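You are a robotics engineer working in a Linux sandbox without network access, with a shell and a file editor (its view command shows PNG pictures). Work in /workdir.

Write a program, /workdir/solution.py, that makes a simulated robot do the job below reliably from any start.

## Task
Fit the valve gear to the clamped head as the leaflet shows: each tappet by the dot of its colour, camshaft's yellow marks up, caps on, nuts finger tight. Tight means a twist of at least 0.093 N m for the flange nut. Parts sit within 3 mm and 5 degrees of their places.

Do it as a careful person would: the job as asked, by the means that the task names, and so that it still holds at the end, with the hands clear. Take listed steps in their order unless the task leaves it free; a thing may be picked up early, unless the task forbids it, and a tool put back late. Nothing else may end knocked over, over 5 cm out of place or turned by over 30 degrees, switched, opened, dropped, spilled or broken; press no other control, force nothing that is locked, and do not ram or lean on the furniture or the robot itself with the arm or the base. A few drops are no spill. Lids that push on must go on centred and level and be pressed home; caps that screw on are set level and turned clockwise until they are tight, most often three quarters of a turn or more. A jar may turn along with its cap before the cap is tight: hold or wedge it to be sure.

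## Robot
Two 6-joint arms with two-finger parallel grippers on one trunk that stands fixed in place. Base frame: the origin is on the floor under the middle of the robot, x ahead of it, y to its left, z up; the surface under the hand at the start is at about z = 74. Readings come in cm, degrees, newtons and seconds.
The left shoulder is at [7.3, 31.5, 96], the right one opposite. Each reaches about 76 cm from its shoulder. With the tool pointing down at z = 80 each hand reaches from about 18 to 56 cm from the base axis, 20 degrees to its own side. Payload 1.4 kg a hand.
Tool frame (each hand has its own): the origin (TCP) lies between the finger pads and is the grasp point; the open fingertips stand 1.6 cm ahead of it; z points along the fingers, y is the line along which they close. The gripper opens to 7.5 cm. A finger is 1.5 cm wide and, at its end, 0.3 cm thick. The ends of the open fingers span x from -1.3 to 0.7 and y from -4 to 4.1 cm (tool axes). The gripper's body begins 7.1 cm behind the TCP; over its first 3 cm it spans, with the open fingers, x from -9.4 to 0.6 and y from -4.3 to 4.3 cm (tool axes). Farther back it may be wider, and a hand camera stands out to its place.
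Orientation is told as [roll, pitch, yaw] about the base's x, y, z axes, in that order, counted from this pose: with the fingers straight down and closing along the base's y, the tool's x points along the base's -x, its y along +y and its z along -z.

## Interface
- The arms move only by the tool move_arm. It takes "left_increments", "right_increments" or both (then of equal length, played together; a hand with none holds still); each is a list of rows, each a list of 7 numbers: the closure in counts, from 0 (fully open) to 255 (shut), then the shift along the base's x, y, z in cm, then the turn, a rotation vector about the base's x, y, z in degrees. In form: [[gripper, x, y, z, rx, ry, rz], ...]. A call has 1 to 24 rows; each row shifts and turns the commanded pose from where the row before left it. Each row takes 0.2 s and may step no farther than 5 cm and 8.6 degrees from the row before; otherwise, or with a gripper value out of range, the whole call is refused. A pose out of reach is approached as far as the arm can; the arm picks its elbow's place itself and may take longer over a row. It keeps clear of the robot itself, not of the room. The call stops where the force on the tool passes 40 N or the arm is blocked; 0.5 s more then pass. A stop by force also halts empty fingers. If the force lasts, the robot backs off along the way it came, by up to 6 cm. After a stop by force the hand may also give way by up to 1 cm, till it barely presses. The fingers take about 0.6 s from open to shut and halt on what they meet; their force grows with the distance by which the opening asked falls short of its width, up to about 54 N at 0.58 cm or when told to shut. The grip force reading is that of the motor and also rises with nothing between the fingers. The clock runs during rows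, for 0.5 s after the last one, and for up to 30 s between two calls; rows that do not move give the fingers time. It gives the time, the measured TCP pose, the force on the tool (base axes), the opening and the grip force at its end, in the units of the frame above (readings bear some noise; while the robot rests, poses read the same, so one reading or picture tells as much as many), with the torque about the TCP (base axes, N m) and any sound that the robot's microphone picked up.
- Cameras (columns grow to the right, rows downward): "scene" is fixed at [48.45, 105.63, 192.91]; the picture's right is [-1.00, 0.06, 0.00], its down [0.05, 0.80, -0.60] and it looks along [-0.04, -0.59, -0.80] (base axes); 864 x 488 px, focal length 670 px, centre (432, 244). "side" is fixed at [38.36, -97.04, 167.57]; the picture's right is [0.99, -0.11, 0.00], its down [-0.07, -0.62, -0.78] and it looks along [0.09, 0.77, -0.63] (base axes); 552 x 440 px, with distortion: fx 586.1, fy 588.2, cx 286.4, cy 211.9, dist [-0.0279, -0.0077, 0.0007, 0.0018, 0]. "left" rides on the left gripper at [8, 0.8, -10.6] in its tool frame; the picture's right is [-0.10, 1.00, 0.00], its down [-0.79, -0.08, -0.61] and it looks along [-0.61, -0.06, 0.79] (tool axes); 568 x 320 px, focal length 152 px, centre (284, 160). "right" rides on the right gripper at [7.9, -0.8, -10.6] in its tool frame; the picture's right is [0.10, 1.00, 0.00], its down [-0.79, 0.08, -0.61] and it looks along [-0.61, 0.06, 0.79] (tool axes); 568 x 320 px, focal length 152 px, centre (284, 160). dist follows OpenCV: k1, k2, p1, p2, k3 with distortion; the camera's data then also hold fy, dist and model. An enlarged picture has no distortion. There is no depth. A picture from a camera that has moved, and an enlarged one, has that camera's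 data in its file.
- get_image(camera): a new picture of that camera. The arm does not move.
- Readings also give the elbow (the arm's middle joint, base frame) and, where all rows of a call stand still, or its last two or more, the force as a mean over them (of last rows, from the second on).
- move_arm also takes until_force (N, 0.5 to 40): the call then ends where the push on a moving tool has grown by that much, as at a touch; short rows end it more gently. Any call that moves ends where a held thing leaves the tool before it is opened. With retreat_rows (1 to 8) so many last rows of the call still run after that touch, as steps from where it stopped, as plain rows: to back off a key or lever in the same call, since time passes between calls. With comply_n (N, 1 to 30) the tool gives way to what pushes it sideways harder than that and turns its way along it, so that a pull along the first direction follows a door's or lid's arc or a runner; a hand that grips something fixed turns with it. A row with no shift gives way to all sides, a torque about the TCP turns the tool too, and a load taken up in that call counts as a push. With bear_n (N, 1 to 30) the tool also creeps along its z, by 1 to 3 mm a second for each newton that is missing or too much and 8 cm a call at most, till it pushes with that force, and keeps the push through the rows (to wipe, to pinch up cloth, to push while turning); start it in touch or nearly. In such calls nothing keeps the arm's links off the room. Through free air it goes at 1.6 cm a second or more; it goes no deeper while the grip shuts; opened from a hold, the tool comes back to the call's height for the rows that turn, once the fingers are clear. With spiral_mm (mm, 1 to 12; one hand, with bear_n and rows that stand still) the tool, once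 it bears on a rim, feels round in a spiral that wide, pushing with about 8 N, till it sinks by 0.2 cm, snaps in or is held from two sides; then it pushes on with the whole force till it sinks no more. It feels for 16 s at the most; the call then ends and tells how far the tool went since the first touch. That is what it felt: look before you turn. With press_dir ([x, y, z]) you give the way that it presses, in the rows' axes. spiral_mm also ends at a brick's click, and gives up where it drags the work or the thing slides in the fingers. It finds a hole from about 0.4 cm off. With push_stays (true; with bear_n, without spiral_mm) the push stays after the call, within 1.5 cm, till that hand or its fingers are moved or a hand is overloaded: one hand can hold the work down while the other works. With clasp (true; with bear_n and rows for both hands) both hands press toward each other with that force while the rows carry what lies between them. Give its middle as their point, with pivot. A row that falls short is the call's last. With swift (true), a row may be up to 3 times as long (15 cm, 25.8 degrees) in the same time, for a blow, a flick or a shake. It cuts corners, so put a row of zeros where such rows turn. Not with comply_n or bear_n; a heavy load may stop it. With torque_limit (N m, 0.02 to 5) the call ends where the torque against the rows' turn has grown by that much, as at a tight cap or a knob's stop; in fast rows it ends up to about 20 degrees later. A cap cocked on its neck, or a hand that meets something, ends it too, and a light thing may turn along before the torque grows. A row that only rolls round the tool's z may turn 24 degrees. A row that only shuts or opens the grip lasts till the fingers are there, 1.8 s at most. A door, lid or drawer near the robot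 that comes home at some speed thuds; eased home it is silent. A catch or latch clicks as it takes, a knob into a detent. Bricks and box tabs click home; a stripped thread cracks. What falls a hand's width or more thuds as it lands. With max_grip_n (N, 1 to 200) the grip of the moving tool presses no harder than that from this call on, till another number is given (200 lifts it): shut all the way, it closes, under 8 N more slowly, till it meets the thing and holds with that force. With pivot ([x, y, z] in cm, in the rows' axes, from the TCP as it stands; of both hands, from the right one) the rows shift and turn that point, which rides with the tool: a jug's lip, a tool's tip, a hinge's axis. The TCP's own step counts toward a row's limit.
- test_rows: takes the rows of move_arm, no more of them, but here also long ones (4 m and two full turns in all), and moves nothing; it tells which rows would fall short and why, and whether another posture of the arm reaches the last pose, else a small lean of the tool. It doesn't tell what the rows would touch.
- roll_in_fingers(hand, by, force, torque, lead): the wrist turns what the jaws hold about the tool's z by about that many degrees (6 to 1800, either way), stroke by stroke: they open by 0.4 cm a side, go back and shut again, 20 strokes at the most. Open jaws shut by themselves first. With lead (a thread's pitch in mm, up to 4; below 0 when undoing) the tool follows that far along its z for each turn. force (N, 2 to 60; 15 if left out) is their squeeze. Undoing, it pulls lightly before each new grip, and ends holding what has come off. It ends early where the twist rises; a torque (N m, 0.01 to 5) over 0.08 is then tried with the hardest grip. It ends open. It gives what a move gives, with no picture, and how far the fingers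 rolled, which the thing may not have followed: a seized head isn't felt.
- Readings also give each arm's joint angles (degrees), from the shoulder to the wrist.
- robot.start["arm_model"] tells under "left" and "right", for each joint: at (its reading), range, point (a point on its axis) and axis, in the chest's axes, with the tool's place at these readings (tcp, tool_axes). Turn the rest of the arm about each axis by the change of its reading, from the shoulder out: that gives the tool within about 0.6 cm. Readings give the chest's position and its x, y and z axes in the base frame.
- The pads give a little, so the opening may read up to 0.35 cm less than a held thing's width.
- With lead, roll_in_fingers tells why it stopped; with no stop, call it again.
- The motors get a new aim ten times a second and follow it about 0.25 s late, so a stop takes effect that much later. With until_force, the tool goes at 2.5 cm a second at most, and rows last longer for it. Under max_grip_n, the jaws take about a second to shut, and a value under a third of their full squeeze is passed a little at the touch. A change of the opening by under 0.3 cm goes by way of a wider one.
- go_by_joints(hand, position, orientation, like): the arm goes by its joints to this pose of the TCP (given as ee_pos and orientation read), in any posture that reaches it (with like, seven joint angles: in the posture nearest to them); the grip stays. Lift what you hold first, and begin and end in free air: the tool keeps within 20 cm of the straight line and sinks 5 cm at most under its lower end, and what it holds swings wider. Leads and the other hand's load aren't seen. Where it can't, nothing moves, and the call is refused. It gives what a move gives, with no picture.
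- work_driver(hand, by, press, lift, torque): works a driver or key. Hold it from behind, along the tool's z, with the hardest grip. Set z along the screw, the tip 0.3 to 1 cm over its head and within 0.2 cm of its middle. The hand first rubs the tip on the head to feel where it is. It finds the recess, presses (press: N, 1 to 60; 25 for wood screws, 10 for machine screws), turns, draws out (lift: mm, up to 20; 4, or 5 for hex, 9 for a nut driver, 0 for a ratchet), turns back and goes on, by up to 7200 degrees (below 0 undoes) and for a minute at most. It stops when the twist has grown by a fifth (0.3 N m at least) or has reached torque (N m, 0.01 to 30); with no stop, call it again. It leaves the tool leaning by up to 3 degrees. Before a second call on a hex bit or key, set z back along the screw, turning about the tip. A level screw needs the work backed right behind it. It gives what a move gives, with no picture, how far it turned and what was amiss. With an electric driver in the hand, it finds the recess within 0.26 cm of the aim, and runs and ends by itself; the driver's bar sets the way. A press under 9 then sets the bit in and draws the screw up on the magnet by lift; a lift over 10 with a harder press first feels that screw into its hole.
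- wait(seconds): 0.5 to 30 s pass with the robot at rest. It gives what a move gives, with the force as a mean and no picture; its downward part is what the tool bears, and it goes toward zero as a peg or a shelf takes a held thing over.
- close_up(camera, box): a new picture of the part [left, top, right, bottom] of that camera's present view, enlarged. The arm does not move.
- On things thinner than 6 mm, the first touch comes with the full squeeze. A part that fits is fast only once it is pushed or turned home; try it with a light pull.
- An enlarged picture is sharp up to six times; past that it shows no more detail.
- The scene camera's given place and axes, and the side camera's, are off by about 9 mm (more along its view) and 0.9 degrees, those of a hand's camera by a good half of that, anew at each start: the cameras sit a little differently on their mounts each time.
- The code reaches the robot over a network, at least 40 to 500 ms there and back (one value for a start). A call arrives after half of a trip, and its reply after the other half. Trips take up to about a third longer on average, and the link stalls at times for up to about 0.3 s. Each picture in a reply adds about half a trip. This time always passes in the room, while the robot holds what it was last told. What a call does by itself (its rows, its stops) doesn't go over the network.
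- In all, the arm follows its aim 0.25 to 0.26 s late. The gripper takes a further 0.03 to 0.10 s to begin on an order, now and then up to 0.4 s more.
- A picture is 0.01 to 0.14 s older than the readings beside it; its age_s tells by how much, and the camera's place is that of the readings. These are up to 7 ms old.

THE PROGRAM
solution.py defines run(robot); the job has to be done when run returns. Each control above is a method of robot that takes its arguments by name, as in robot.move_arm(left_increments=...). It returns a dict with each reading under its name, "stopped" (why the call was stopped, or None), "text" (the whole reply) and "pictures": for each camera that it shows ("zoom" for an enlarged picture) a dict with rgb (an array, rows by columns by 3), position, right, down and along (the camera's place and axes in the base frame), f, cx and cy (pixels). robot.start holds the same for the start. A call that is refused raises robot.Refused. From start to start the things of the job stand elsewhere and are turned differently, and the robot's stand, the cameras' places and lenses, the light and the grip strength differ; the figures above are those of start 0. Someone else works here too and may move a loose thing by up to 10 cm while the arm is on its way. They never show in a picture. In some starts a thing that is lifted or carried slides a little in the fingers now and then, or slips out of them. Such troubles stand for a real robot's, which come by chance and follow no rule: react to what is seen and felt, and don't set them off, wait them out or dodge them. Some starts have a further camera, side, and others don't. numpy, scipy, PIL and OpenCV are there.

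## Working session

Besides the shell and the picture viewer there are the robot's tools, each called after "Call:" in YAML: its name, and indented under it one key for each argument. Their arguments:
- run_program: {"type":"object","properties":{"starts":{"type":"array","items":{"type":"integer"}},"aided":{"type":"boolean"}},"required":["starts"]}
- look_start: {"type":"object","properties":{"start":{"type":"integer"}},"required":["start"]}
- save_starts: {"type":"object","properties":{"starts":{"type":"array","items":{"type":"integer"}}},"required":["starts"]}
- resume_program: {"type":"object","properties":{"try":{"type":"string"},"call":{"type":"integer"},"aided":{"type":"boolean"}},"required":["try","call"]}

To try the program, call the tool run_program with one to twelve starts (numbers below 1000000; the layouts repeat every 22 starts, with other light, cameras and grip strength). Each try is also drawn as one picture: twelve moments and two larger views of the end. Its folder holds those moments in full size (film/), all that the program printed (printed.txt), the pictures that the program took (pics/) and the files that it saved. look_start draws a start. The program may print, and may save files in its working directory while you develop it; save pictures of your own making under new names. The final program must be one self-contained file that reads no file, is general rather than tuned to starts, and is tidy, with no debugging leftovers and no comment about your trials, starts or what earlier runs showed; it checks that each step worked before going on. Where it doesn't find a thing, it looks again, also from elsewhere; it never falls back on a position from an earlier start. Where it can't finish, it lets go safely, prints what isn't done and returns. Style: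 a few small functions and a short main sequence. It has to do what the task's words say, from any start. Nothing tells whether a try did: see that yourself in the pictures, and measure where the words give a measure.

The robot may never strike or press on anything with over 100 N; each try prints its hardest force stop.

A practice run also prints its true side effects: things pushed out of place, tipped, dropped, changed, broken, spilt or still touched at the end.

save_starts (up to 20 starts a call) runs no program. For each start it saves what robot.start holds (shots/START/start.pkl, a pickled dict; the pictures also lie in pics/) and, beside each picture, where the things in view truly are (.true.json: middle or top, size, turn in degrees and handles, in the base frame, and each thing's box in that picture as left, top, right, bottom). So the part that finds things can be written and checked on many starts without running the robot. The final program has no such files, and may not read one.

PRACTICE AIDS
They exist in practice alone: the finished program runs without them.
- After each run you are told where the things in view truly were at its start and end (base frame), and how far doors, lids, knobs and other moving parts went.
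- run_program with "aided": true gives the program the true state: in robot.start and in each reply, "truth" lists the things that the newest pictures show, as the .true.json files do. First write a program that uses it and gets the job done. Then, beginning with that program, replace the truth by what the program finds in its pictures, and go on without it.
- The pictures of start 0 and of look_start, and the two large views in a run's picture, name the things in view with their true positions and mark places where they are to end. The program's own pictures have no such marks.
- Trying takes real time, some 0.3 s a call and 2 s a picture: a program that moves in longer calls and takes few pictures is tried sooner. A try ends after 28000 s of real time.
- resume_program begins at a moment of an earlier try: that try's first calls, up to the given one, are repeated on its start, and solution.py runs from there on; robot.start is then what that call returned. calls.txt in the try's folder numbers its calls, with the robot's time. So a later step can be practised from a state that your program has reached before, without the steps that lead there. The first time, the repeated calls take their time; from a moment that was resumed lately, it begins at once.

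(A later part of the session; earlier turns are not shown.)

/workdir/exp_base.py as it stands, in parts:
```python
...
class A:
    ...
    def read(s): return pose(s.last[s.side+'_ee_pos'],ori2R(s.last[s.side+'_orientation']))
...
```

View /workdir/runs/036_start70/film.png

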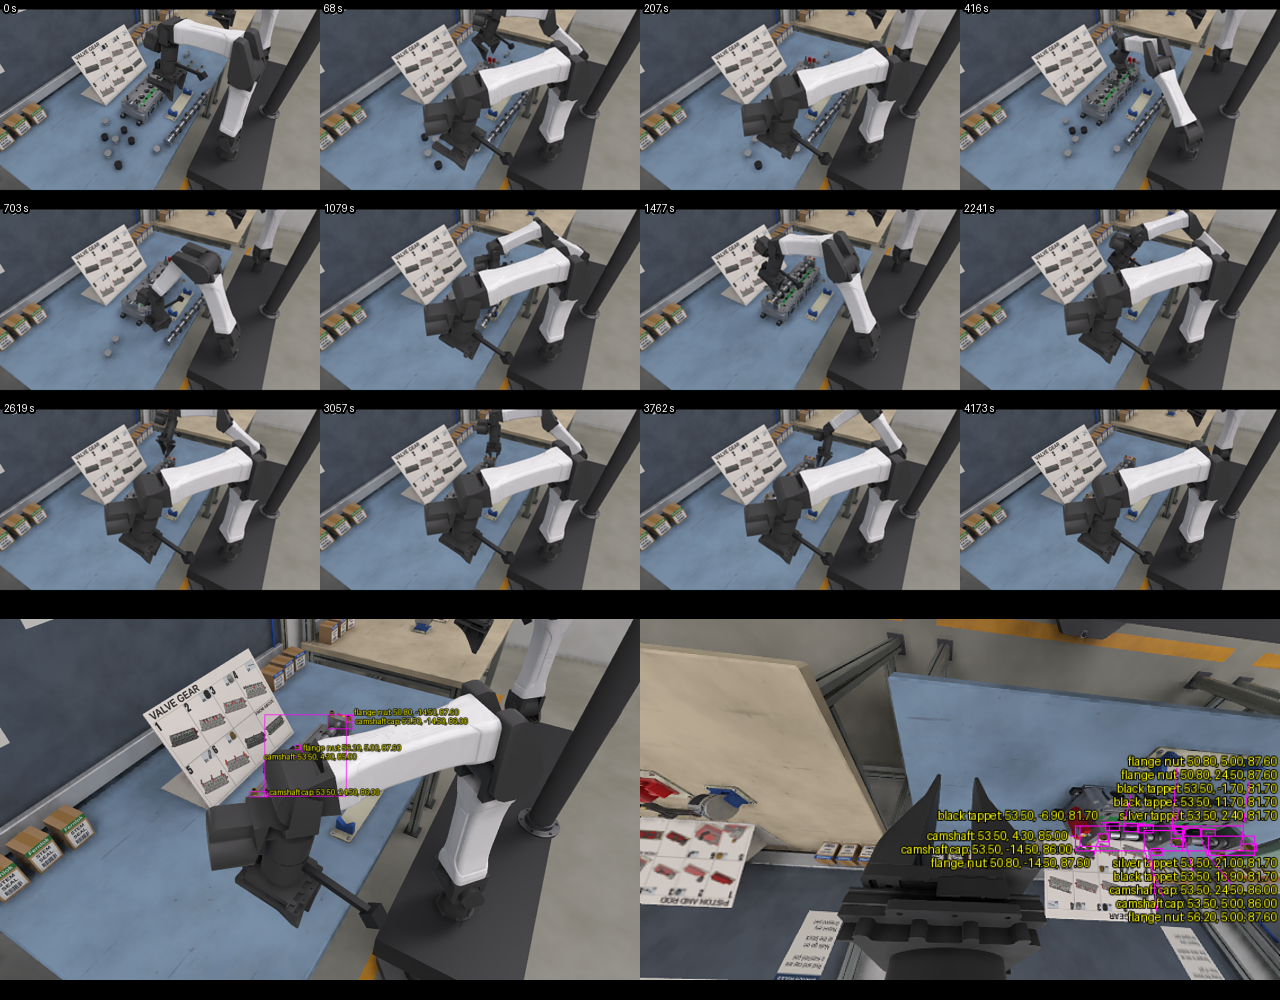

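```bash
cd /workdir; cat > tmp/slips.py <<'E'
import glob,re,sys
for d in sorted(sum([glob.glob('runs/%s_start*'%r) for r in sys.argv[1:]],[])):
    L=open(d+'/log.txt').read().split('\n');pick=None;n=0;deck=0
    for i,l in enumerate(L):
        if 'PICK' in l: pick=l;n+=1;z=float(re.search(r'\[([^\]]*)\]',l).group(1).split()[2]);deck+=z>5;stage='pick'
        if 'picked' in l: tp=l.split()[1]
        if ' FIT ' in l or ' PUT ' in l: stage=l.split()[2]
        if ('left the' in l or 'no longer' in l or 'slipped' in l or 'thud' in l or 'held' in l and '!!' in l):
            nxt=[x for x in L[i:i+40] if 'identify' in x and 'None' not in x]
            print(d[5:],l[:110],'|',stage,tp,'|',re.sub(r'\s+',' ',pick)[:75],'|',re.sub(r'\s+',' ',nxt[0])[10:70] if nxt else '')
    print('   ',d[5:],'picks',n,'from deck',deck)
E
python3 tmp/slips.py 034 036 | cut -c1-270
```

```text
    034_start45 picks 21 from deck 1
    034_start46 picks 21 from deck 2
    034_start48 picks 5 from deck 0
    034_start49 picks 0 from deck 0
    034_start51 picks 6 from deck 0
    034_start52 picks 20 from deck 1
    034_start54 picks 8 from deck 1
    034_start58 picks 22 from deck 0
034_start59 431 779s !! stopped in row 4 (left hand): it sank and bears again, or is held from two sides; the commanded po | FIT 692s | 373 668s PICK left silver tappet lie 0 [ 0.21 45.39 0. 0. 0. 170. ] firm le | 
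    034_start59 picks 6 from deck 0
    034_start60 picks 22 from deck 0
    034_start62 picks 4 from deck 0
034_start63 608 1071s !! stopped in row 4 (left hand): it sank and bears again, or is held from two sides; the commanded p | FIT 988s | 551 958s PICK left cap lie 0 [ 5.13 -38.11 -0.05 0. 0. 129.22] firm lean 45 | 
    034_start63 picks 21 from deck 0
036_start66 380 579s !! stopped in row 4 (left hand): it sank and bears again, or is held from two sides; the commanded po | FIT 504s | 316 470s PICK left silver tappet lie 0 [ 7.21 32.36 -0.03 0. 0. 170. ] firm | 
036_start66 637 974s !! stopped in row 8 (right hand): the held thing left the tool; the commanded pose is now the measure | FIT 972s | 616 937s PICK right cap lie 0 [ 13.68 -41.86 0.01 0. 0. 9.65] firm lean 30  | dentify cap 0 [ 11.02 -38.56 0. 0. -0. 3.96] 0.83
    036_start66 picks 26 from deck 0
036_start69 491 779s !! stopped in row 8 (right hand): the held thing left the tool; the commanded pose is now the measure | pick 738s | 480 760s PICK right silver tappet lie 0 [ -20. -28.9 0. -0. -0. -130. ] fir | dentify silver tappet 0 [-19.89 -28.36 -0.02 0. -0. 0. 
036_start69 491 779s ## silver tappet at x = 0, y = 16: it slipped | pick 779s | 480 760s PICK right silver tappet lie 0 [ -20. -28.9 0. -0. -0. -130. ] fir | dentify silver tappet 0 [-19.89 -28.36 -0.02 0. -0. 0. ] 0.7
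    036_start69 picks 21 from deck 0
036_start70 106 200s !! stopped in row 10 (left hand): the held thing left the tool; the commanded pose is now the measure | FIT 197s | 95 172s PICK left black tappet lie 0 [ 4.08 37.83 -0.09 0. 0. 170. ] firm l | 
036_start70 124 237s !! stopped in row 8 (left hand): the held thing left the tool; the commanded pose is now the measured | pick 197s | 110 207s PICK left black tappet lie 0 [-10.15 45.83 -0.1 0. 0. 170. ] firm  | 
036_start70 124 237s ## black tappet at x = 0, y = -11.9: it slipped | pick 237s | 110 207s PICK left black tappet lie 0 [-10.15 45.83 -0.1 0. 0. 170. ] firm  | 
036_start70 453 822s !! stopped in row 4 (right hand): it sank and bears again, or is held from two sides; the commanded p | FIT 739s | 394 708s PICK right silver tappet lie 0 [-17.2 17.96 0. 0. 0. 10. ] firm le | 
036_start70 608 1105s !! stopped in row 12 (right hand): the held thing left the tool; the commanded pose is now the measu | PUT 1102s | 592 1072s PICK right camshaft lie 0 [-17.42 0.01 3.95 0. -60. 0. ] loose le | 
    036_start70 picks 31 from deck 0
    036_start71 picks 21 from deck 0
    036_start72 picks 24 from deck 1
036_start73 608 1046s !! stopped in row 8 (right hand): the held thing left the tool; the commanded pose is now the measur | pick 960s | 598 1025s PICK right cap lie 0 [ 2.77 -47.53 0.01 0. 0. 51.67] firm lean 35 | identify cap 0 [ 2.67 -47.66 0. 0. 0. 51.51] 0.78
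036_start73 608 1046s ## cap at x = 0, y = 0: it slipped | pick 1046s | 598 1025s PICK right cap lie 0 [ 2.77 -47.53 0.01 0. 0. 51.67] firm lean 35 | identify cap 0 [ 2.67 -47.66 0. 0. 0. 51.51] 0.78
    036_start73 picks 26 from deck 0
036_start76 339 520s !! stopped in row 8 (right hand): the held thing left the tool; the commanded pose is now the measure | pick 442s | 326 492s PICK right silver tappet lie 0 [-22.58 13.9 -0.03 0. 0. 170. ] fir | dentify silver tappet 0 [-22.23 13.37 -0.01 0. -0. -0. 
036_start76 339 520s ## silver tappet at x = 0, y = -16: it slipped | pick 520s | 326 492s PICK right silver tappet lie 0 [-22.58 13.9 -0.03 0. 0. 170. ] fir | dentify silver tappet 0 [-22.23 13.37 -0.01 0. -0. -0. ] 0.6
036_start76 819 1343s !! stopped in row 5 (right hand): the held thing left the tool; the commanded pose is now the measur | PUT 1328s | 804 1295s PICK right cap lie 0 [ 14.1 -45.13 -0.01 0. 0. 108.69] loose lean | identify cap 2 [-13.2 22.45 1.98 -75.62 163.34 0. ] 0.7
    036_start76 picks 30 from deck 0
036_start78 418 643s !! stopped in row 4 (left hand): it sank and bears again, or is held from two sides; the commanded po | FIT 557s | 352 535s PICK left silver tappet lie 0 [-13.37 37.67 -0.09 0. 0. 170. ] fir | 
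036_start78 454 719s !! stopped in row 4 (left hand): it sank and bears again, or is held from two sides; the commanded po | FIT 557s | 352 535s PICK left silver tappet lie 0 [-13.37 37.67 -0.09 0. 0. 170. ] fir | 
    036_start78 picks 22 from deck 0
036_start81 649 1132s !! stopped in row 8 (right hand): the held thing left the tool; the commanded pose is now the measur | pick 1044s | 639 1111s PICK right cap lie 0 [ 2.98 -41.87 -0.01 0. 0. 31.28] firm lean 3 | identify cap 0 [ 2.49 -41.87 -0. 0. 0. 31.53] 0.78
036_start81 649 1132s ## cap at x = 0, y = 0: it slipped | pick 1132s | 639 1111s PICK right cap lie 0 [ 2.98 -41.87 -0.01 0. 0. 31.28] firm lean 3 | identify cap 0 [ 2.49 -41.87 -0. 0. 0. 31.53] 0.78
036_start81 1627 3052s !! stopped in row 9 (right hand): the held thing left the tool; the commanded pose is now the measu | PUT 3044s | 1612 3018s PICK right nut lie 0 [ 3.54 -28.02 -0. 0. 0. 30.92] firm lean 15 |  identify nut 1 [-15.98 -14.07 0.93 -53.05 98.92 82.93]
    036_start81 picks 27 from deck 0
    036_start84 picks 6 from deck 0
036_start86 386 694s !! stopped in row 8 (left hand): the held thing left the tool; the commanded pose is now the measured | pick 608s | 375 669s PICK left silver tappet lie 0 [-13.45 35.86 -0.05 0. 0. 170. ] fir | dentify silver tappet 0 [-10.91 34.94 -0.05 0. -0. -0. 
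036_start86 386 694s ## silver tappet at x = 0, y = 2.6: it slipped | pick 694s | 375 669s PICK left silver tappet lie 0 [-13.45 35.86 -0.05 0. 0. 170. ] fir | dentify silver tappet 0 [-10.91 34.94 -0.05 0. -0. -0. ] 0.6
036_start86 1267 2423s !! None ['heard: thud'] | FIT 2390s | 1236 2369s PICK right nut lie 0 [-23.4 -38.25 0.01 0. 0. 33.2 ] firm lean 1 |  identify nut 0 [ 12.89 -37.8 -0.02 0. 0. 31.13] 0.96
036_start86 1270 2429s ## nut at x = -2.7, y = -19.5: it slipped | FIT 2390s | 1236 2369s PICK right nut lie 0 [-23.4 -38.25 0.01 0. 0. 33.2 ] firm lean 1 |  identify nut 0 [ 12.89 -37.8 -0.02 0. 0. 31.13] 0.96
    036_start86 picks 24 from deck 0
    036_start87 picks 23 from deck 0
```

```bash
cd /workdir && ls && wc -l src/*.py && cat mk.py
```

```text
__pycache__
base0.py
cal1.py
cal2.py
cal3.py
dev.py
dims.py
ed.py
exp.py
exp_base.py
exp_cal.py
feas.py
fitarm.py
fitarm2.py
fitfinger.py
geo.py
harness.py
kin.py
lag.py
layouts.py
mk.py
mont.py
pics
plan_test.py
pt.sh
runs
shots
show.py
solution.py
src
start0
t1.py
t10.py
t2.py
t3.py
t4.py
t5.py
t6.py
t7.py
t8.py
t9.py
tmp
trace_job.py
truth.py
viz.py
x1.py
x2.py
x3.py
x4.py
x5.py
x6.py
x7.py
  267 src/a_geo.py
   54 src/b_kin.py
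  198 src/c_shapes.py
  210 src/d_arm.py
  242 src/e_find.py
  135 src/f_plan.py
  395 src/g_bench.py
  367 src/h_job.py
 1868 total
"""Development: writes solution.py as the sources plus the tracing wrapper. `mk.py final` leaves the wrapper out."""
import sys,dev
src=dev.load()
if sys.argv[1:]!=['final']:
    extra=open(sys.argv[1]).read() if sys.argv[1:] else 'main=None\n'
    src+='''

_job=run
'''+extra+'''
class _Globals:
    def __getattr__(s,k): return _job if k=='run' else globals()[k]
    def __setattr__(s,k,v): globals()[k]=v
def run(robot):
    import sys;sys.path.insert(0,'/workdir')
    import trace_job
    trace_job.traced(robot,_Globals(),main)
'''
open('solution.py','w').write(src)
```

```bash
cd /workdir && cat src/h_job.py
```

```text
# ---------------------------------------------------------------- taking and leaving parts

def measure(bench, arm, part, reach):
    """Corrects a loose part's frame by a look from where the hand is. Tells whether the part was in sight.

    A look that reaches far also checks how the part lies.
    """
    kind = part.kind
    view = arm.look(kind.shape.box(part.frame, reach + 0.8), bench.things(part))
    if view.shows(carry(part.frame, kind.shape.points)).mean() < 0.3:
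        return False
    if kind is SHAFT:
        steps = combinations(*[spread(reach, 0.28)] * 2, [0], [0], spread(30 * reach, 10), spread(2 * reach, 1))
        frame, match = fit_shape([(view, CAMSHAFT)], part.frame, [0.5, 0.5, 0.3, 1, 5, 2], steps=steps, cell=0.2)
    else:
        evidence, frame, match = fit_loose(view, kind, part.frame, reach, 24 * reach)
        if reach >= 1 and match > 0.2:
            ground = carry(frame, kind.shape.points)[:, 2].min()
            rivals = fit_lies(view, kind, view.project(carry(frame, 0.6 * kind.height * Z)), ground)
            _, frame, match = max([(FAVOUR * evidence, frame, match)] + [fit for fit in rivals if fit[2] > match - 0.05],
                                  key=lambda fit: fit[0])
        frame = kind.nearest(kind.settled(frame), part.frame)
    if match < GOOD_MATCH - 0.07 * part.lie:
        bench.forget(part)
        bench.phantoms.append(part.frame)
        raise Mishap("it wasn't where it had been seen")
    part.frame = frame
    return True


def measure_from_afar(bench, arm, part):
    """Tries to measure a part that is hidden from the hand that comes for it."""
    for swing in (0, -40, 40):
        if bench.go_and_see(arm, part.frame[:3, 3], swing, 24):
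            arm.sight_deck(bench.things())
            if measure(bench, arm, part, 1.0):
                return


def gripping(arm, firm):
    """Whether the team's fingers stand as wide as they should on the part."""
    return all(-0.35 < mate.opening - mate.width < 0.04 if firm else 0.6 * mate.width < mate.opening < mate.width + 1
               for mate in arm.team)


def check_grip(arm, firm):
    if not gripping(arm, firm):
        raise Mishap("it slipped")


def refit(bench, arm):
    """Checks the grip, and looks at how the part sits in the fingers."""
    check_grip(arm, True)
    shape = arm.part.kind.shape
    sights = [(mate.look(shape.box(arm.tool @ arm.held, 1.3), bench.things(arm.part)), shape) for mate in arm.team]
    guess, pivot = arm.tool @ arm.held, arm.tool @ pose(BITE)
    slides = combinations(spread(0.75, 0.15), [0], spread(0.9, 0.15), [0], spread(18, 1.5 if shape is CAMSHAFT else 6), [0])
    (frame, match), (slid, slid_match) = (
        fit_shape(sights, guess, slack, pivot, steps, 0.1)
        for slack, steps in (([0.1, 0.03, 0.1, 2, 2, 1], None), ([0.4, 0.03, 0.4, 2, 8, 1], slides)))
    if max(match, slid_match) < GOOD_MATCH - 0.1:
        raise Mishap("it had shifted in the fingers")
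    for mate in arm.team:
        mate.held = inv(mate.tool) @ (slid if slid_match > match + 0.05 else frame)


def reach_for(bench, arm, part, grip, staying):
    """Brings the open fingers round the part, with the tool at this frame on it."""
    if hidden((backed(part.frame @ grip, HOVER) @ arm.mount)[:3, 3], [part.frame[:3, 3] + Z], bench.things(part))[0]:
        measure_from_afar(bench, arm, part)
    arm.set_opening(arm.width + PLAY)
    bench.travel(arm, backed(part.frame @ grip, HOVER), staying)
    arm.sight_deck(bench.things())
    measure(bench, arm, part, 1.0)
    if strain(arm, part.frame @ grip, arm.width + PLAY - 0.2, 0, bench.things(part), part.frame[:3, 3]) > 1.5 * BARRED:
        raise Mishap("it stood differently from how it had seemed")
    arm.move(backed(part.frame @ grip, 1.9))
    measure(bench, arm, part, 0.28)
    arm.glide(part.frame @ grip, 0.12, backed)


def pick(bench, part, grips, firm):
    """Grips the part with one hand or both and lifts it. Returns the arm that leads."""
    team = []
    for arm, grip in grips.items():
        arm.width = LOBE_WIDTH if len(grips) > 1 else part.kind.width
        reach_for(bench, arm, part, grip, team)
        team.append(arm)
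    for arm, grip in grips.items():
        arm.team, arm.part, arm.held = sorted(team, key=lambda mate: mate is not arm), part, inv(arm.tool) @ part.frame
        arm.held[1, 3] = inv(grip)[1, 3]
    arm.set_opening(0)
    if not gripping(arm, firm):
        if arm.opening > 0.5 * arm.width:
            open_and_leave(arm, PLAY)
        raise Mishap("the fingers didn't close on it properly")
    for mate in team:
        mate.load = part.kind.weight / len(team)
    arm.move((raised if firm else backed)(arm.tool, HOVER), pace=0.8)
    check_grip(arm, firm)
    return arm


def open_and_leave(arm, ease):
    """Opens the fingers by so much round the part and draws back."""
    arm.set_opening(max(arm.width, arm.opening) + ease)
    for mate in arm.team:
        mate.team, mate.part, mate.load = [mate], None, 0
        mate.move(backed(mate.tool, 1.5), backed(mate.tool, HOVER), pace=0.8)


def let_go(arm, ease):
    """Takes the load off the hand and leaves the part, which then counts as standing where it is."""
    arm.move(arm.tool, push=-arm.load * Z)
    arm.part.frame = arm.tool @ arm.held
    open_and_leave(arm, ease)


def put_down(bench, arm, frame):
    part, tool = arm.part, frame @ inv(arm.held)
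    bench.travel(arm, raised(tool, HOVER))
    part.frame = arm.tool @ arm.held
    arm.sight_deck(bench.things())
    check_grip(arm, False)
    arm.glide(raised(tool, 1.5 if arm.load else 0.5), 0.25)
    arm.move(raised(tool, -0.1), pace=0.3, push=0 * Z)
    arm.move(tool, push=-(arm.load + 2) * Z)
    let_go(arm, PLAY)
    frame = pose(np.r_[part.frame[:2, 3], frame[2, 3]], frame)
    part.frame = frame if part.kind is SHAFT else part.kind.settled(frame)


# ---------------------------------------------------------------- fitting parts

PITCH, NUT_ON_STUD = 0.125, 0.7


def take_bearings(bench, arm, seat):
    """Corrects the arm's model by a look at the deck or, where that is hidden, at the seat's landmark."""
    if arm.part:
        arm.part.frame = arm.tool @ arm.held
    if all([mate.sight_deck(bench.things()) for mate in arm.team]) or not seat.landmark:
        return
    shape, frame = seat.landmark
    view = arm.look(shape.box(frame, 1), [thing for thing in bench.things()[1:] if shape is PEDESTAL or thing[0] is not CAP])
    steps = combinations(*[spread(0.4, 0.1)] * 2, [0], [0], [0], [0])
    seen, match = fit_shape([(view, shape)], frame, [0.2, 0.2, 0.1, 0.2, 0.2, 0.3], steps=steps, cell=0.1)
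    if match > GOOD_MATCH:
        view.frame = frame @ inv(seen) @ view.frame
        arm.learn(view)


def height_over(arm, frame):
    return (arm.tool @ arm.held - frame)[2, 3]


def set_in(bench, arm, seat, frame, low):
    """Lines the held part up over the frame and lowers it to the height low, trying again where it catches."""
    kind, deep_enough = seat.kind, low + (0.25 if seat.kind is NUTS else 0.5)
    aside = 0.35 * Y * np.sign(min(frame[1, 3] - np.array(PEDESTALS), key=abs)) * (kind.shape is TAPPET)

    def tool_at(height, offset=0 * Z):
        return pose(height * Z + offset) @ frame @ inv(arm.held)

    bench.travel(arm, tool_at(kind.mouth + 3, aside))
    take_bearings(bench, arm, seat)
    refit(bench, arm)
    arm.glide(tool_at(kind.mouth + 0.9, aside), 0.3)
    for attempt in range(4):
        take_bearings(bench, arm, seat)
        refit(bench, arm)
        arm.glide(tool_at(kind.mouth + 0.2), 0.07)
        arm.move(tool_at(max(kind.mouth - 0.7, low)), pace=0.15, push=0 * Z)
        arm.move(tool_at(low), pace=0.3, push=0 * Z)
        if kind is NUTS or kind is not SHAFT and height_over(arm, frame) > deep_enough:
            arm.move(tool_at(low), push=-3 * Z)
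        if attempt and kind is not SHAFT and height_over(arm, frame) > deep_enough:
            arm.feel_round()
        if height_over(arm, frame) < deep_enough:
            return
        arm.move(raised(arm.tool, 0.5), pace=0.5, push=0 * Z)
        arm.move(tool_at(kind.mouth + 0.9), pace=0.5)
    raise Mishap("it wouldn't go in")


def look_at_fit(bench, arm, seat, part):
    """Corrects the frame of a part on its seat by a look. Returns its height over the seat."""
    take_bearings(bench, arm, seat)
    kind, swivel = seat.kind, 30 * (seat.kind is NUTS)
    guess = pose(seat.frame[:3, 3], turn(turn_of(part.frame)[2] * Z))
    view = arm.look(kind.shape.box(raised(guess, 0.7), 1.3), bench.things(part))
    steps = combinations(*[spread(0.12, 0.12)] * 2, np.arange(-0.1, kind.mouth + 0.1, 0.07), [0], [0], spread(swivel, 6))
    frame, match = fit_shape([(view, kind.shape)], guess, [0.08, 0.08, 0.5, 2, 2, swivel], steps=steps, cell=0.08)
    if match < (0.65 if kind is NUTS else 0.4):
        return np.inf
    part.frame = frame
    return (frame - seat.frame)[2, 3]


def press_home(bench, arm, seat, part):
    """Presses on the middle of a part with the shut fingers. Returns the height over its seat that they felt."""
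    pokes = holds_at(seat.kind.height)
    pokes[:, 0, 3] -= [np.average(tip[:, 0], weights=np.exp(-tip[:, 2] / 0.1)) for tip in carry(pokes, FINGERTIP)]
    tools = ((seat.frame @ yaws(np.arange(0, 360, 10)))[:, None] @ pokes).reshape(-1, 4, 4)
    costs = strain(arm, tools, 0, HOVER, bench.things(part), carry(seat.frame, HOVER * Z)) + gap(arm.tool, tools)[1] / 45
    tool = tools[costs.argmin()]
    arm.set_opening(0)
    bench.travel(arm, raised(tool, HOVER))
    take_bearings(bench, arm, seat)
    arm.glide(raised(tool, (part.frame - seat.frame)[2, 3] + 0.4), 0.2)
    arm.move(tool, pace=0.3, push=0 * Z)
    arm.move(tool, push=-6 * Z, rest=4)
    height = (arm.tool - tool)[2, 3]
    arm.move(arm.tool, push=0 * Z)
    arm.move(raised(tool, HOVER))
    return height


def screw_on(bench, arm, seat, frame, arc):
    """Turns the nut that sits on its stud in strokes of this arc, till it is so tight that it forces the fingers apart."""
    part, height = arm.part, NUT_ON_STUD
    grip = inv(arm.held)

    def tools_at(angles):
        return raised(frame, height) @ yaws(-np.array(angles, float)) @ grip

    for stroke in range(9 * 360 // arc):
        narrowest, push = arm.opening, -3 * Z * (height > 0.45)
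        for angles in np.split(np.arange(10, arc + 1, 10), arc // 20 if height < 0.12 + PITCH * arc / 360 else 1):
            height = max(height - PITCH * 10 * len(angles) / 360, 0)
            arm.move(*tools_at(angles), push=push)
            narrowest = min(narrowest, arm.opening)
            if arm.opening > narrowest + 0.045 and height < 0.3:
                return let_go(arm, PLAY)
        if push.any():
            arm.move(arm.tool, push=0 * Z)
        part.frame, arm.part = raised(frame, height), None
        arm.set_opening(NUTS.span)
        arm.move(*tools_at(range(arc - 10, -1, -10)))
        if (stroke + 1) * arc % 360 == 0:
            seen = look_at_fit(bench, arm, seat, part)
            height = np.clip(seen, 0, 1) if seen < np.inf else height
        arm.move(*tools_at([0]))
        arm.set_opening(0)
        arm.part = part
        check_grip(arm, False)
    raise Mishap("it wouldn't tighten")


def fit_nut(bench, arm, seat, arc, frame):
    """Screws the held nut onto its stud, and checks that it didn't bind on the way down."""
    part = arm.part
    set_in(bench, arm, seat, frame, NUT_ON_STUD - 0.1)
    screw_on(bench, arm, seat, frame, arc)
    if 0.4 < look_at_fit(bench, arm, seat, part) < np.inf:
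        raise Mishap("it bound before it was down")


def fit_other(bench, arm, seat, frame):
    """Sets the held part in as deep as the fingers have room, presses it home, and checks by feel and by sight."""
    kind, part = seat.kind, arm.part
    lows = np.linspace(0, kind.let_go, 8)
    rooms = room_around(carry(raised(frame, lows) @ inv(arm.held), hand_points(arm.width + kind.ease)), bench.things(part))
    set_in(bench, arm, seat, frame, lows[np.minimum(rooms, 0.2).argmax()])
    let_go(arm, kind.ease)
    felt = press_home(bench, arm, seat, part)
    seen = look_at_fit(bench, arm, seat, part)
    if felt < -0.5:
        bench.forget(part)
        raise Mishap("it wasn't on its seat")
    if min(felt, seen) > 0.25:
        raise Mishap("it didn't sit down")


def fit(bench, arm, seat, arc, frame):
    part = arm.part
    if seat.kind is NUTS:
        fit_nut(bench, arm, seat, arc, frame)
    else:
        fit_other(bench, arm, seat, frame)
    part.frame, part.fitted = pose(seat.frame[:3, 3], turn(turn_of(part.frame)[2] * Z)), True


# ---------------------------------------------------------------- the job

def set_down_here(arm):
    """Lowers a hand till what it holds bears on something, and lets go."""
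    height = np.inf
    while 2.5 < arm.tool[2, 3] < height - 0.4:
        height = arm.tool[2, 3]
        arm.move(raised(arm.tool, -1), push=0 * Z)
    let_go(arm, PLAY)


def recover(bench, seat):
    """Frees the hands after a mishap: what they still hold is put down, what they have lost is forgotten."""
    for arm in bench.arms:
        if arm.part and any(mate.opening < 0.5 * mate.width for mate in arm.team):
            arm.part.frame = arm.tool @ arm.held
            bench.forget(arm.part)
            for mate in arm.team:
                mate.team = [mate]
                if mate.opening > 0.5 * mate.width:
                    set_down_here(mate)
                mate.part, mate.load = None, 0
    for arm in bench.arms:
        if arm.tool[2, 3] < 18:
            arm.move((raised if arm.part else backed)(arm.tool, HOVER))
        if arm.part:
            put_down(bench, arm, pose(REST_MIDDLE + ON_REST * Z) if arm.team[1:] else Errand(bench, seat, 2).best_stopover(arm))


def next_step(bench, seat, errand):
    """Rights a fallen part, or takes one to a stopover or to the seat. Tells whether it sits there."""
    part, grips, firm, turned_over = errand.first_grip()
    arm = pick(bench, part, grips, firm)
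    way = (0, seat.frame) if arm.team[1:] else firm and errand.way_to_seat(arm)
    if way:
        fit(bench, arm, seat, *way)
    else:
        put_down(bench, arm, errand.best_stopover(arm) if turned_over is None else turned_over)
    return part.fitted


def fill(bench, seat):
    """Brings a part to the seat, step by step and through mishaps. Tells whether it sits there."""
    mishaps, shaken = 0, False
    for _ in range(20):
        try:
            if shaken:
                recover(bench, seat)
            shaken = False
            bench.survey(seat.kind)
            if next_step(bench, seat, Errand(bench, seat, min(mishaps, 4))):
                return True
        except (Mishap, bench.robot.Refused) as mishap:
            print(f"{seat.name}: {mishap}")
            mishaps, shaken = mishaps + 1, True
    with suppress(Mishap):
        recover(bench, seat)
    return False


def seats_in_order(dots):
    """The seats in the leaflet's order: black tappets, silver tappets, camshaft, caps, nuts."""
    bearings = [pose((0, y, BEARING)) for y in PEDESTALS]
    return ([Seat(kind, (0, y, TAPPET_SEAT)) for kind in (BLACK, SILVER) for y, dot in zip(BORES, dots) if dot is kind]
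            + [Seat(SHAFT, (0, 0, BEARING))]
            + [Seat(CAPS, bearing[:3, 3], (PEDESTAL, bearing)) for bearing in bearings]
            + [Seat(NUTS, carry(bearing, (x, 0, CAPS.height)), (CAPPED, bearing)) for bearing in bearings for x in (STUD_X, -STUD_X)])


def run(robot):
    bench = Bench(robot)
    try:
        seats = seats_in_order(bench.set_up())
    except Mishap as mishap:
        print(f"Nothing is done: {mishap}.")
        return
    while seats and fill(bench, seats[0]):
        seats.pop(0)
    for arm in bench.arms:
        with suppress(Mishap):
            if arm.part:
                set_down_here(arm)
            bench.park(arm)
    print("Not done: " + "; ".join(seat.name for seat in seats) if seats else "The valve gear is fitted.")
```

```bash
cd /workdir && cat src/g_bench.py
```

```text
# ---------------------------------------------------------------- the bench and what is on it

PARKED = {side: pose((25, y, 100), turn(-12 * Y)) @ DOWN for side, y in (("left", 52), ("right", -52))}
TILES = combinations((-14, 14), (-24, 24, -48, 48, 0), [0])
TILE, FRONT = block((-15, 15), (-14, 14), (0, 2)), block((-28, -12), (-33, 33), (0, 6))


class Part:
    def __init__(self, kind, frame):
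        self.kind, self.frame, self.fitted = kind, frame, False

    @property
    def lie(self):
        return self.kind.stance(self.frame)[0]


class Bench:
    """The arms, the fixed cameras, and all that is known of the things round them."""

    def __init__(self, robot):
        self.robot, self.arms = robot, [Arm(robot, side) for side in SHOULDERS]
        self.head, self.leaflet, self.lenses = np.zeros(3), pose(10 * X), {}
        self.parts, self.phantoms, self.last_seen, self.changed = [], [], np.array([-14.0, 0, 0]), True

    def things(self, *but):
        """The shapes and frames of all that stands round the hands, but for these parts."""
        return ([(HEAD, np.eye(4)), (REST, pose(REST_MIDDLE)), (LEAFLET_STAND, self.leaflet), (TRUNK, pose(-self.head))]
                + [(part.kind.shape, part.frame) for part in self.parts if part not in but])

    def loose(self, kind):
        return [part for part in self.parts if part.kind is kind and not part.fitted]

    def forget(self, part):
        self.parts.remove(part)
        self.last_seen, self.changed = part.frame[:3, 3], True

    # ---- moving about

    def travel(self, arm, goal, staying=()):
        """Takes the hand and what it holds to this frame, with the other arm out of the way unless it is to stay."""
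        for other in self.arms:
            if other not in (*arm.team, *staying):
                self.park(other)
        self.take(arm, goal)

    def take(self, arm, goal):
        points = hand_points(round(arm.opening, 1))
        if arm.part:
            points = np.vstack([points, carry(arm.held, arm.part.kind.shape.points[::7])])
        route = level_route(arm, goal) if arm.team[1:] else route_to(arm, goal, points, self.things(arm.part))
        if route is None:
            raise Mishap("there was no free way")
        arm.parked = False
        if not arm.follow(route, 2 if arm.part else 4, rest=3):
            raise Mishap("the arm was stopped on its way")

    def park(self, arm):
        if not arm.parked:
            self.take(arm, pose(-self.head) @ PARKED[arm.side])
            arm.parked = True

    def go_and_see(self, arm, target, swing, height):
        """Takes the hand to where its camera sees the target. Tells whether it could."""
        for tool in vantages(arm, target, swing, height):
            if room_around(carry(tool, hand_points(FULL_OPENING)), self.things()) > 2:
                with suppress(Mishap):
                    self.travel(arm, tool)
                    return arm.set_opening(FULL_OPENING)
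        return False

    # ---- setting up

    def locate_head(self):
        """Parks the arms and makes the head the world's origin."""
        for arm in self.arms:
            arm.move(raised(arm.tool, BENCH_IN_BASE + 27 - arm.tool[2, 3]), PARKED[arm.side], pace=4)
        head = find_head([View(picture) for picture in self.robot.start["pictures"].values()])
        if head is None:
            head = find_head([View(self.robot.get_image(camera=name)["pictures"][name]) for name in self.robot.start["pictures"]])
        if head is None:
            raise Mishap("the head wasn't found")
        self.head = head
        for arm in self.arms:
            arm.stand, arm.parked = pose(-head) @ arm.stand, True

    def fixed_view(self, name, points, screens=((HEAD, np.eye(4)),)):
        view = close_up(self.robot, name, self.lenses[name], points)
        view.frame, view.screens = self.lenses[name].frame, list(screens)
        return view

    def place_cameras(self):
        """Places the fixed cameras by the deck, and returns their views of it."""
        views = []
        for name in self.robot.start["pictures"].keys() - SHOULDERS.keys():
            self.lenses[name] = lens = View(self.robot.start["pictures"][name])
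            lens.frame = pose(-self.head) @ lens.frame
            view = self.fixed_view(name, block((-10, 10), (-24, 24), [DECK]))
            if place_view(view, 4):
                lens.frame = view.frame
                views.append(view)
            else:
                del self.lenses[name]
        return views

    def calibrate(self, arm):
        """Teaches an arm where its fingers and the head truly are, and returns its views of the deck."""
        if not any(arm.find_fingers() > 0.6 for _ in range(2)):
            raise Mishap(f"the {arm.side} camera didn't show its fingers")
        views, side = [], np.sign(SHOULDERS[arm.side][1])
        for y, swing, height in ((8, 0, 25), (12, -35, 22), (12, 35, 22), (16, -70, 20), (0, 0, 21), (14, 0, 19), (4, 20, 24)):
            if len(views) < 5 and self.go_and_see(arm, np.array([0, side * y, DECK]), side * swing, height):
                view = arm.sight_deck([(HEAD, np.eye(4))], max(6 / 2.5 ** len(views), 0.6))
                views += [view] if view else []
        if len(views) < 2:
            raise Mishap(f"the {arm.side} camera didn't find the deck")
        return views

    def set_up(self):
        """Gets to know the head, the arms and the leaflet. Returns the kind of tappet that each dot asks for."""
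        self.locate_head()
        behind = block((8, 45), (-33, 33), (0, 27))
        decks = self.place_cameras()
        leaflets = [self.fixed_view(name, behind) for name in self.lenses]
        for arm in self.arms:
            decks += self.calibrate(arm)
            leaflets.append(arm.look(behind, [(HEAD, np.eye(4))]))
        self.leaflet = find_leaflet(leaflets)
        shades = np.ma.median(np.ma.masked_invalid([dot_shades(view) for view in decks]), axis=0)
        if shades.mask.any() or (shades < 0.65).sum() != BLACK.count:
            raise Mishap("the dots couldn't be read")
        return [BLACK if shade < 0.65 else SILVER for shade in shades]

    # ---- looking for the parts

    def lookouts(self, areas):
        """Each area with a function that takes pictures of it: first the fixed cameras, then the hands from more and more sides."""
        for name, lens in sorted(self.lenses.items()):
            for area in areas:
                if lens.holds(lens.project(area.mean(0)), -20):
                    for arm in self.arms:
                        self.park(arm)
                    yield partial(self.fixed_view, name), area
        for swing, nearness in product((0, -50, 50), (0, 1)):
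            for area in areas:
                arm = sorted(self.arms, key=lambda arm: norm(arm.stand[:3, 3] - area.mean(0)))[nearness]
                if self.go_and_see(arm, area.mean(0), swing, 27):
                    yield arm.look, area

    def look_for_camshaft(self):
        for look, area in self.lookouts([FRONT]):
            frame = find_camshaft(look(area, [thing for thing in self.things() if thing[0] is not REST]))
            if frame is not None:
                self.parts.append(Part(SHAFT, frame))
                return

    def look_for_small_parts(self):
        """Looks over the bench, nearest to where a part was last seen first, till none is missing."""
        for look, area in self.lookouts([tile + TILE for tile in TILES[np.argsort(norm(TILES - self.last_seen, axis=1))]]):
            for kind, frame in spot_parts(look, area, self.things()):
                if all(np.hypot(*gap(frame, phantom)) > 3 for phantom in self.phantoms):
                    self.parts.append(Part(kind, frame))
            if not set(self.missing()) - {SHAFT}:
                return

    def missing(self):
        return [kind for kind in KINDS if sum(part.kind is kind for part in self.parts) < kind.count]

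    def survey(self, kind):
        """Looks for the missing parts, if one has just gone missing or none of this kind is at hand."""
        if not self.loose(kind) and not self.changed:
            self.phantoms = []
        if self.changed or not self.loose(kind):
            if SHAFT in self.missing():
                self.look_for_camshaft()
            if set(self.missing()) - {SHAFT}:
                self.look_for_small_parts()
        self.changed = False
        if not self.loose(kind):
            raise Mishap("none was found")


# ---------------------------------------------------------------- choosing hands, holds and stopovers

HOVER = 3.8
EASY, HOP = 6.0, 4.0
STROKES = {60: 2.5, 120: 0.6, 180: 0.0}  # what it costs to screw a nut on in strokes of so many degrees


class Seat:
    """The place where a part is to end. Its landmark is a shape with its frame that can be seen right there."""

    def __init__(self, kind, position, landmark=None):
        self.kind, self.frame, self.landmark = kind, pose(position), landmark
        self.name = f"{kind.name} at x = {position[0]:g}, y = {position[1]:g}"


def stopovers(kind):
    """The frames at which a part can be put down on its way."""
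    if kind is SHAFT:
        places = [(*REST_MIDDLE[:2], ON_REST, end, roll) for end in (0, 180) for roll in range(0, 360, 15)]
        places += [(x, side * y, 2, end, roll) for x, y in ((-23, 25), (-11, 32)) for side in (-1, 1)
                   for end in (0, 180) for roll in range(0, 360, 90)]
        return np.array([pose(place[:3], turn(place[3] * Z) @ turn(place[4] * Y)) for place in places])
    places = np.vstack([block((-20, -11, -2), (-37, -29, 29, 37), [0]), block([-23], (-18, -6, 6, 18), [0]),
                        block((-17, -12), (-18, 18), [0]), block(REST_MIDDLE[:1], (-4, 4), [REST_PLATE])])
    on_deck = pose(block([-4.1 if kind.shape is TAPPET else -4.6], (-13, -6, 6, 13), [DECK]), turn(90 * Z))
    return np.vstack([(pose(places)[:, None] @ yaws((0, 45, 90, 135) if kind is CAPS else [0])).reshape(-1, 4, 4), on_deck])


@lru_cache
def tumbles(kind, lie):
    """How a fallen part can be turned about a quarter nearer to upright: its frames then, holds, and the costs by both."""
    lying = kind.lies[lie]
    along, facing, tilt, aside, depth = combinations((-2.6, 2.6) if kind is CAPS else [0], (0, 180), spread(55, 5),
                                                     (-0.5, -0.1, 0.3), (0.3, 0.6, 0.9)).T
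    middles = carry(lying, np.outer(along, X) + 0.55 * kind.height * Z) * (1, 0, 1)
    holds = inv(lying) @ pose(middles) @ yaws(facing) @ pinches(tilt, aside, depth)
    angles = np.array([angle for angle in np.r_[-90:-60:5, 90:60:-5] if kind.stance(turned(angle * Y) @ lying)[0] == (lie > 1)])
    ends = stood(turned(np.outer(angles, Y)) @ lying, kind.shape)
    wobbles = (90 - np.abs(angles)) * carry(ends, kind.shape.points)[..., 2].max(1) ** 2 / 140
    costs = wobbles[:, None] ** 2 + 0.5 / depth + 4 * (aside + 0.1) ** 2
    for tools in (lying @ holds, ends[:, None] @ holds):
        room = room_around(carry(tools, hand_points(kind.span)), [])
        costs = costs + (angle_between(tools[..., :3, 2], -Z) / 50) ** 4 + 0.3 / np.maximum(room, 1e-3)
    handy = costs.min(0) < costs.min() + EASY
    return ends, holds[handy], costs[:, handy]


class Errand:
    """Finds the easiest way to bring a part to the seat. Whim blurs the costs, so that other ways get their turn."""

    def __init__(self, bench, seat, whim):
        self.bench, self.seat, self.kind, self.whim = bench, seat, seat.kind, whim
        loose = bench.loose(seat.kind)
        upright = [part for part in loose if not part.lie]
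        self.parts = [part for part in upright if gap(part.frame, seat.frame)[0] < 3.5] or upright or loose[:1]
        self.around = bench.things(*self.parts[:len(self.parts) == 1])

    def blurred(self, costs):
        return costs + self.whim * np.random.random(np.shape(costs))

    def at_place(self, arm, frame, holds, obstacles):
        """The costs of taking or leaving a part that stands free at this frame, with each of these holds."""
        costs = strain(arm, frame @ holds, self.kind.span, HOVER, obstacles, frame[..., :3, 3] + 0.5 * Z, backed)
        return costs + self.kind.weight * (angle_between((frame @ holds)[..., :3, 2], -Z) / 100) ** 2

    def at_seat(self, arm, holds):
        """The costs, by way and hold, of fitting a part, and for each way the length of a stroke and the part's frame."""
        kind, seat = self.kind, self.seat
        frames = seat.frame @ (yaws(np.arange(0, 360, 10)) if kind is NUTS else kind.turns)
        costs = strain(arm, raised(frames, kind.let_go)[:, None] @ holds, kind.width + kind.ease, kind.mouth + 3 - kind.let_go,
                       self.bench.things(*self.parts), carry(seat.frame, (kind.mouth + 0.5) * Z))
        if kind.shape is TAPPET:  # a hand that leans far sees little of the deck
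            costs += (angle_between(holds[:, :3, 2], -Z) / 35) ** 4
        if kind is not NUTS:
            return costs, list(product([0], frames))
        swept = [np.max([np.roll(costs, k, 0) for k in range(arc // 10 + 1)], 0) + extra for arc, extra in STROKES.items()]
        return np.vstack(swept), list(product(STROKES, frames))

    def with_both_hands(self, frame):
        """The cost of taking the camshaft by two lobes from this frame straight to its seat, and the arms' holds."""
        if self.kind is not SHAFT or angle_between(frame[:3, 1], Y) > 20:
            return np.inf, {}
        frames, grips, worst = np.array([frame, self.seat.frame]), {}, 0
        for arm in self.bench.arms:
            holds = LOBE_HOLDS[arm.side]
            costs = sum(strain(arm, end @ holds, LOBE_WIDTH + PLAY, BEARING + SHAFT.mouth + 3 - end[2, 3], self.around, end[:3, 3] + 3 * Z)
                        for end in frames)
            grips[arm], worst = holds[self.blurred(costs).argmin()], max(worst, costs.min())
        return worst + 1, grips

    @cached_property
    def direct(self):
        """The costs, by arm and hold, of going straight to the seat."""
        costs = [self.at_seat(arm, self.kind.holds[:self.kind.firm])[0].min(0) for arm in self.bench.arms]
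        return np.pad(costs, ((0, 0), (0, len(self.kind.holds) - self.kind.firm)), constant_values=np.inf)

    @cached_property
    def spots(self):
        """The stopovers that are free."""
        points = self.kind.shape.points[::5]
        return np.array([spot for spot in stopovers(self.kind) if room_around(carry(spot, points) + Z / 2, self.around[2:]) > 0.4])

    @cached_property
    def onward(self):
        """The cost of going on from each free stopover, and the least cost of going on by arm and hold."""
        holds = self.kind.turns[::len(self.kind.turns) // 10 + 1, None] @ self.kind.holds
        stops = np.array([[self.at_place(arm, spot, holds, self.around).min(0) for arm in self.bench.arms] for spot in self.spots])
        with_hold, two_handed = self.direct, [self.with_both_hands(spot)[0] for spot in self.spots]
        for _ in range(3):
            from_spot = np.minimum((stops + with_hold).min((1, 2)), two_handed) + HOP
            with_hold = np.minimum(with_hold, (stops + from_spot[:, None, None]).min(0))
        return from_spot, with_hold

    @lru_cache(maxsize=4)
    def places(self, lie):
        """The frames at which a part can be left with this lie, and the cost of going on from each."""
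        if not lie:
            return self.spots, self.onward[0]
        places = np.unique([spot[:3, 3] for spot in self.spots if spot[2, 3] == 0 and abs(spot[1, 3]) > 20], axis=0)
        frames = np.vstack(pose(places)[:, None] @ yaws(np.arange(0, 360, 30))) @ self.kind.lies[lie]
        _, holds, costs = tumbles(self.kind, lie)
        holds = holds[np.argsort(costs.min(0))[:24:3]]
        return frames, np.min([self.at_place(arm, frames[:, None], holds, self.around).min(1) for arm in self.bench.arms], 0) + HOP

    def best_place(self, arm, lie, hold, highest=np.inf):
        """The cost and frame of the best stopover for a part that is to have this lie, with the tool at this frame on it."""
        frames, from_there = self.places(lie)
        frames, from_there = frames[:, None] @ self.kind.ways(lie), np.minimum(from_there, 99) + BARRED * (frames[:, 2, 3] > highest)
        costs = self.blurred(self.at_place(arm, frames, hold, self.around) + from_there[:, None])
        return costs.min(), np.vstack(frames)[costs.argmin()]

    def askew_grip(self, arm, part):
        """Searches the leaning, twisted and shallow holds on a small part. Returns the least cost and its hold."""
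        lying, period = self.kind.lies[part.lie], min(360 / len(self.kind.ways(part.lie)), 180)
        length, width, height = np.ptp(carry(lying, self.kind.shape.points), axis=0)
        rolls = part.lie == 1 and self.kind is not CAPS

        def holds(yaw, lean, overlap, along, tilt, aside):
            rim = pose(np.outer(np.sign(lean) * width / 2 * (not rolls), Y))
            return (inv(lying) @ pose(height / (1 + rolls) * Z) @ yaws(yaw) @ rim @ turned(np.outer(lean, X)) @ inv(rim)
                    @ pose(np.outer(along, X) - np.outer(overlap, Z)) @ pinches(tilt, aside, 0))

        def costs(tries):
            """Of the barred holds, those within easier reach count as nearer to a good one."""
            yaw, lean, overlap, along = tries[:4]
            twist = (yaw + period / 2) % period - period / 2
            strains = np.minimum(self.at_place(arm, part.frame, holds(*tries), self.bench.things()), 4 * BARRED)
            wrists = carry(inv(arm.stand) @ part.frame @ holds(*tries), [(-CRANK, 0, -HAND - WRIST)])[:, 0]
            strains *= 1 + (strains >= BARRED) * norm(wrists, axis=1) / 30
            return strains + (lean / 10) ** 2 + (twist / 20) ** 2 + 1 / overlap ** 2 + (length < 4) * (30 * along / width) ** 2

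        slide = 3.3 if length > 4 else width / 8
        searches = [differential_evolution(costs, [(-180, 180), (-lean, lean), (0.3, 0.55 * height), (-slide, slide), (-25, 65), (-0.45, 0.4)],
                                           maxiter=70, popsize=35, tol=0, atol=0.1, vectorized=True, updating="deferred", polish=False)
                    for lean in (1, 40)]
        best = min(searches, key=lambda search: search.fun)
        return best.fun, holds(*best.x[:, None])[0]

    def askew_grips(self, extra):
        """The choices of taking each part with each arm in an askew hold."""
        grips = [(part, arm, *self.askew_grip(arm, part)) for part, arm in product(self.parts, self.bench.arms)]
        return [(self.blurred(cost) + extra, part, {arm: hold}, False, None) for part, arm, cost, hold in grips]

    def upright_grips(self):
        """The choices of taking a part that stands upright."""
        kind, arms, holds = self.kind, self.bench.arms, self.kind.turns[:, None] @ self.kind.holds
        costs = np.array([[self.at_place(arm, part.frame, holds, self.bench.things(part)) for arm in arms] for part in self.parts])
        cost, grips = self.with_both_hands(self.parts[0].frame)
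        choices = [(self.blurred(cost), self.parts[0], grips, True, None)]
        easy = min(cost, (costs + self.direct[:, None]).min()) < EASY
        costs = self.blurred(costs + (self.direct if easy else self.onward[1])[:, None])
        part, arm, way, hold = np.unravel_index(costs.argmin(), costs.shape)
        choices.append((costs.min(), self.parts[part], {arms[arm]: holds[way, hold]}, hold < kind.firm, None))
        return choices

    def tumbling_grips(self):
        """The choices of taking the fallen part and turning it a quarter nearer to upright."""
        kind, part, choices = self.kind, self.parts[0], []
        (ends, holds, extras), ways = tumbles(kind, part.lie), kind.ways(part.lie)
        for arm in self.bench.arms:
            picks = self.at_place(arm, part.frame, ways[:, None] @ holds, self.around)
            for end, hold in zip(*np.unravel_index(np.argsort(self.blurred(extras + picks.min(0)), axis=None)[:8], extras.shape)):
                way, tipped = ways[picks[:, hold].argmin()], inv(kind.settled(ends[end])) @ ends[end]
                cost, frame = self.best_place(arm, int(part.lie > 1), tipped @ holds[hold], DECK - 1)
                cost += extras[end, hold] - extras.min() + picks[:, hold].min()
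                choices.append((cost, part, {arm: way @ holds[hold]}, False, frame @ tipped @ inv(way)))
        return choices

    def first_grip(self):
        """The part to begin with, the tool's frame on it for each arm that takes it, whether that hold is firm,
        and for a part that is to be turned over the frame at which it is let go."""
        fallen = self.parts[0].lie > 0
        choices = self.tumbling_grips() if fallen else self.upright_grips()
        if self.kind is not SHAFT and min(choice[0] for choice in choices) > (2 + fallen) * EASY + HOP:
            choices += self.askew_grips(self.onward[0].min() + 3 * EASY * fallen)
        cost, *choice = min(choices, key=lambda choice: choice[0])
        if cost >= BARRED:
            for part in self.parts:
                self.bench.forget(part)
            raise Mishap("no hand could reach one")
        return choice

    def way_to_seat(self, arm):
        """The length of a stroke and the frame in which the held part is best fitted, or None if it can't be so."""
        costs, ways = self.at_seat(arm, inv(arm.held)[None])
        return ways[self.blurred(costs).argmin()] if costs.min() < BARRED else None

    def best_stopover(self, arm):
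        cost, frame = self.best_place(arm, arm.part.lie, inv(arm.held))
        if cost >= BARRED:
            raise Mishap("there was no place to put it down")
        return frame
```

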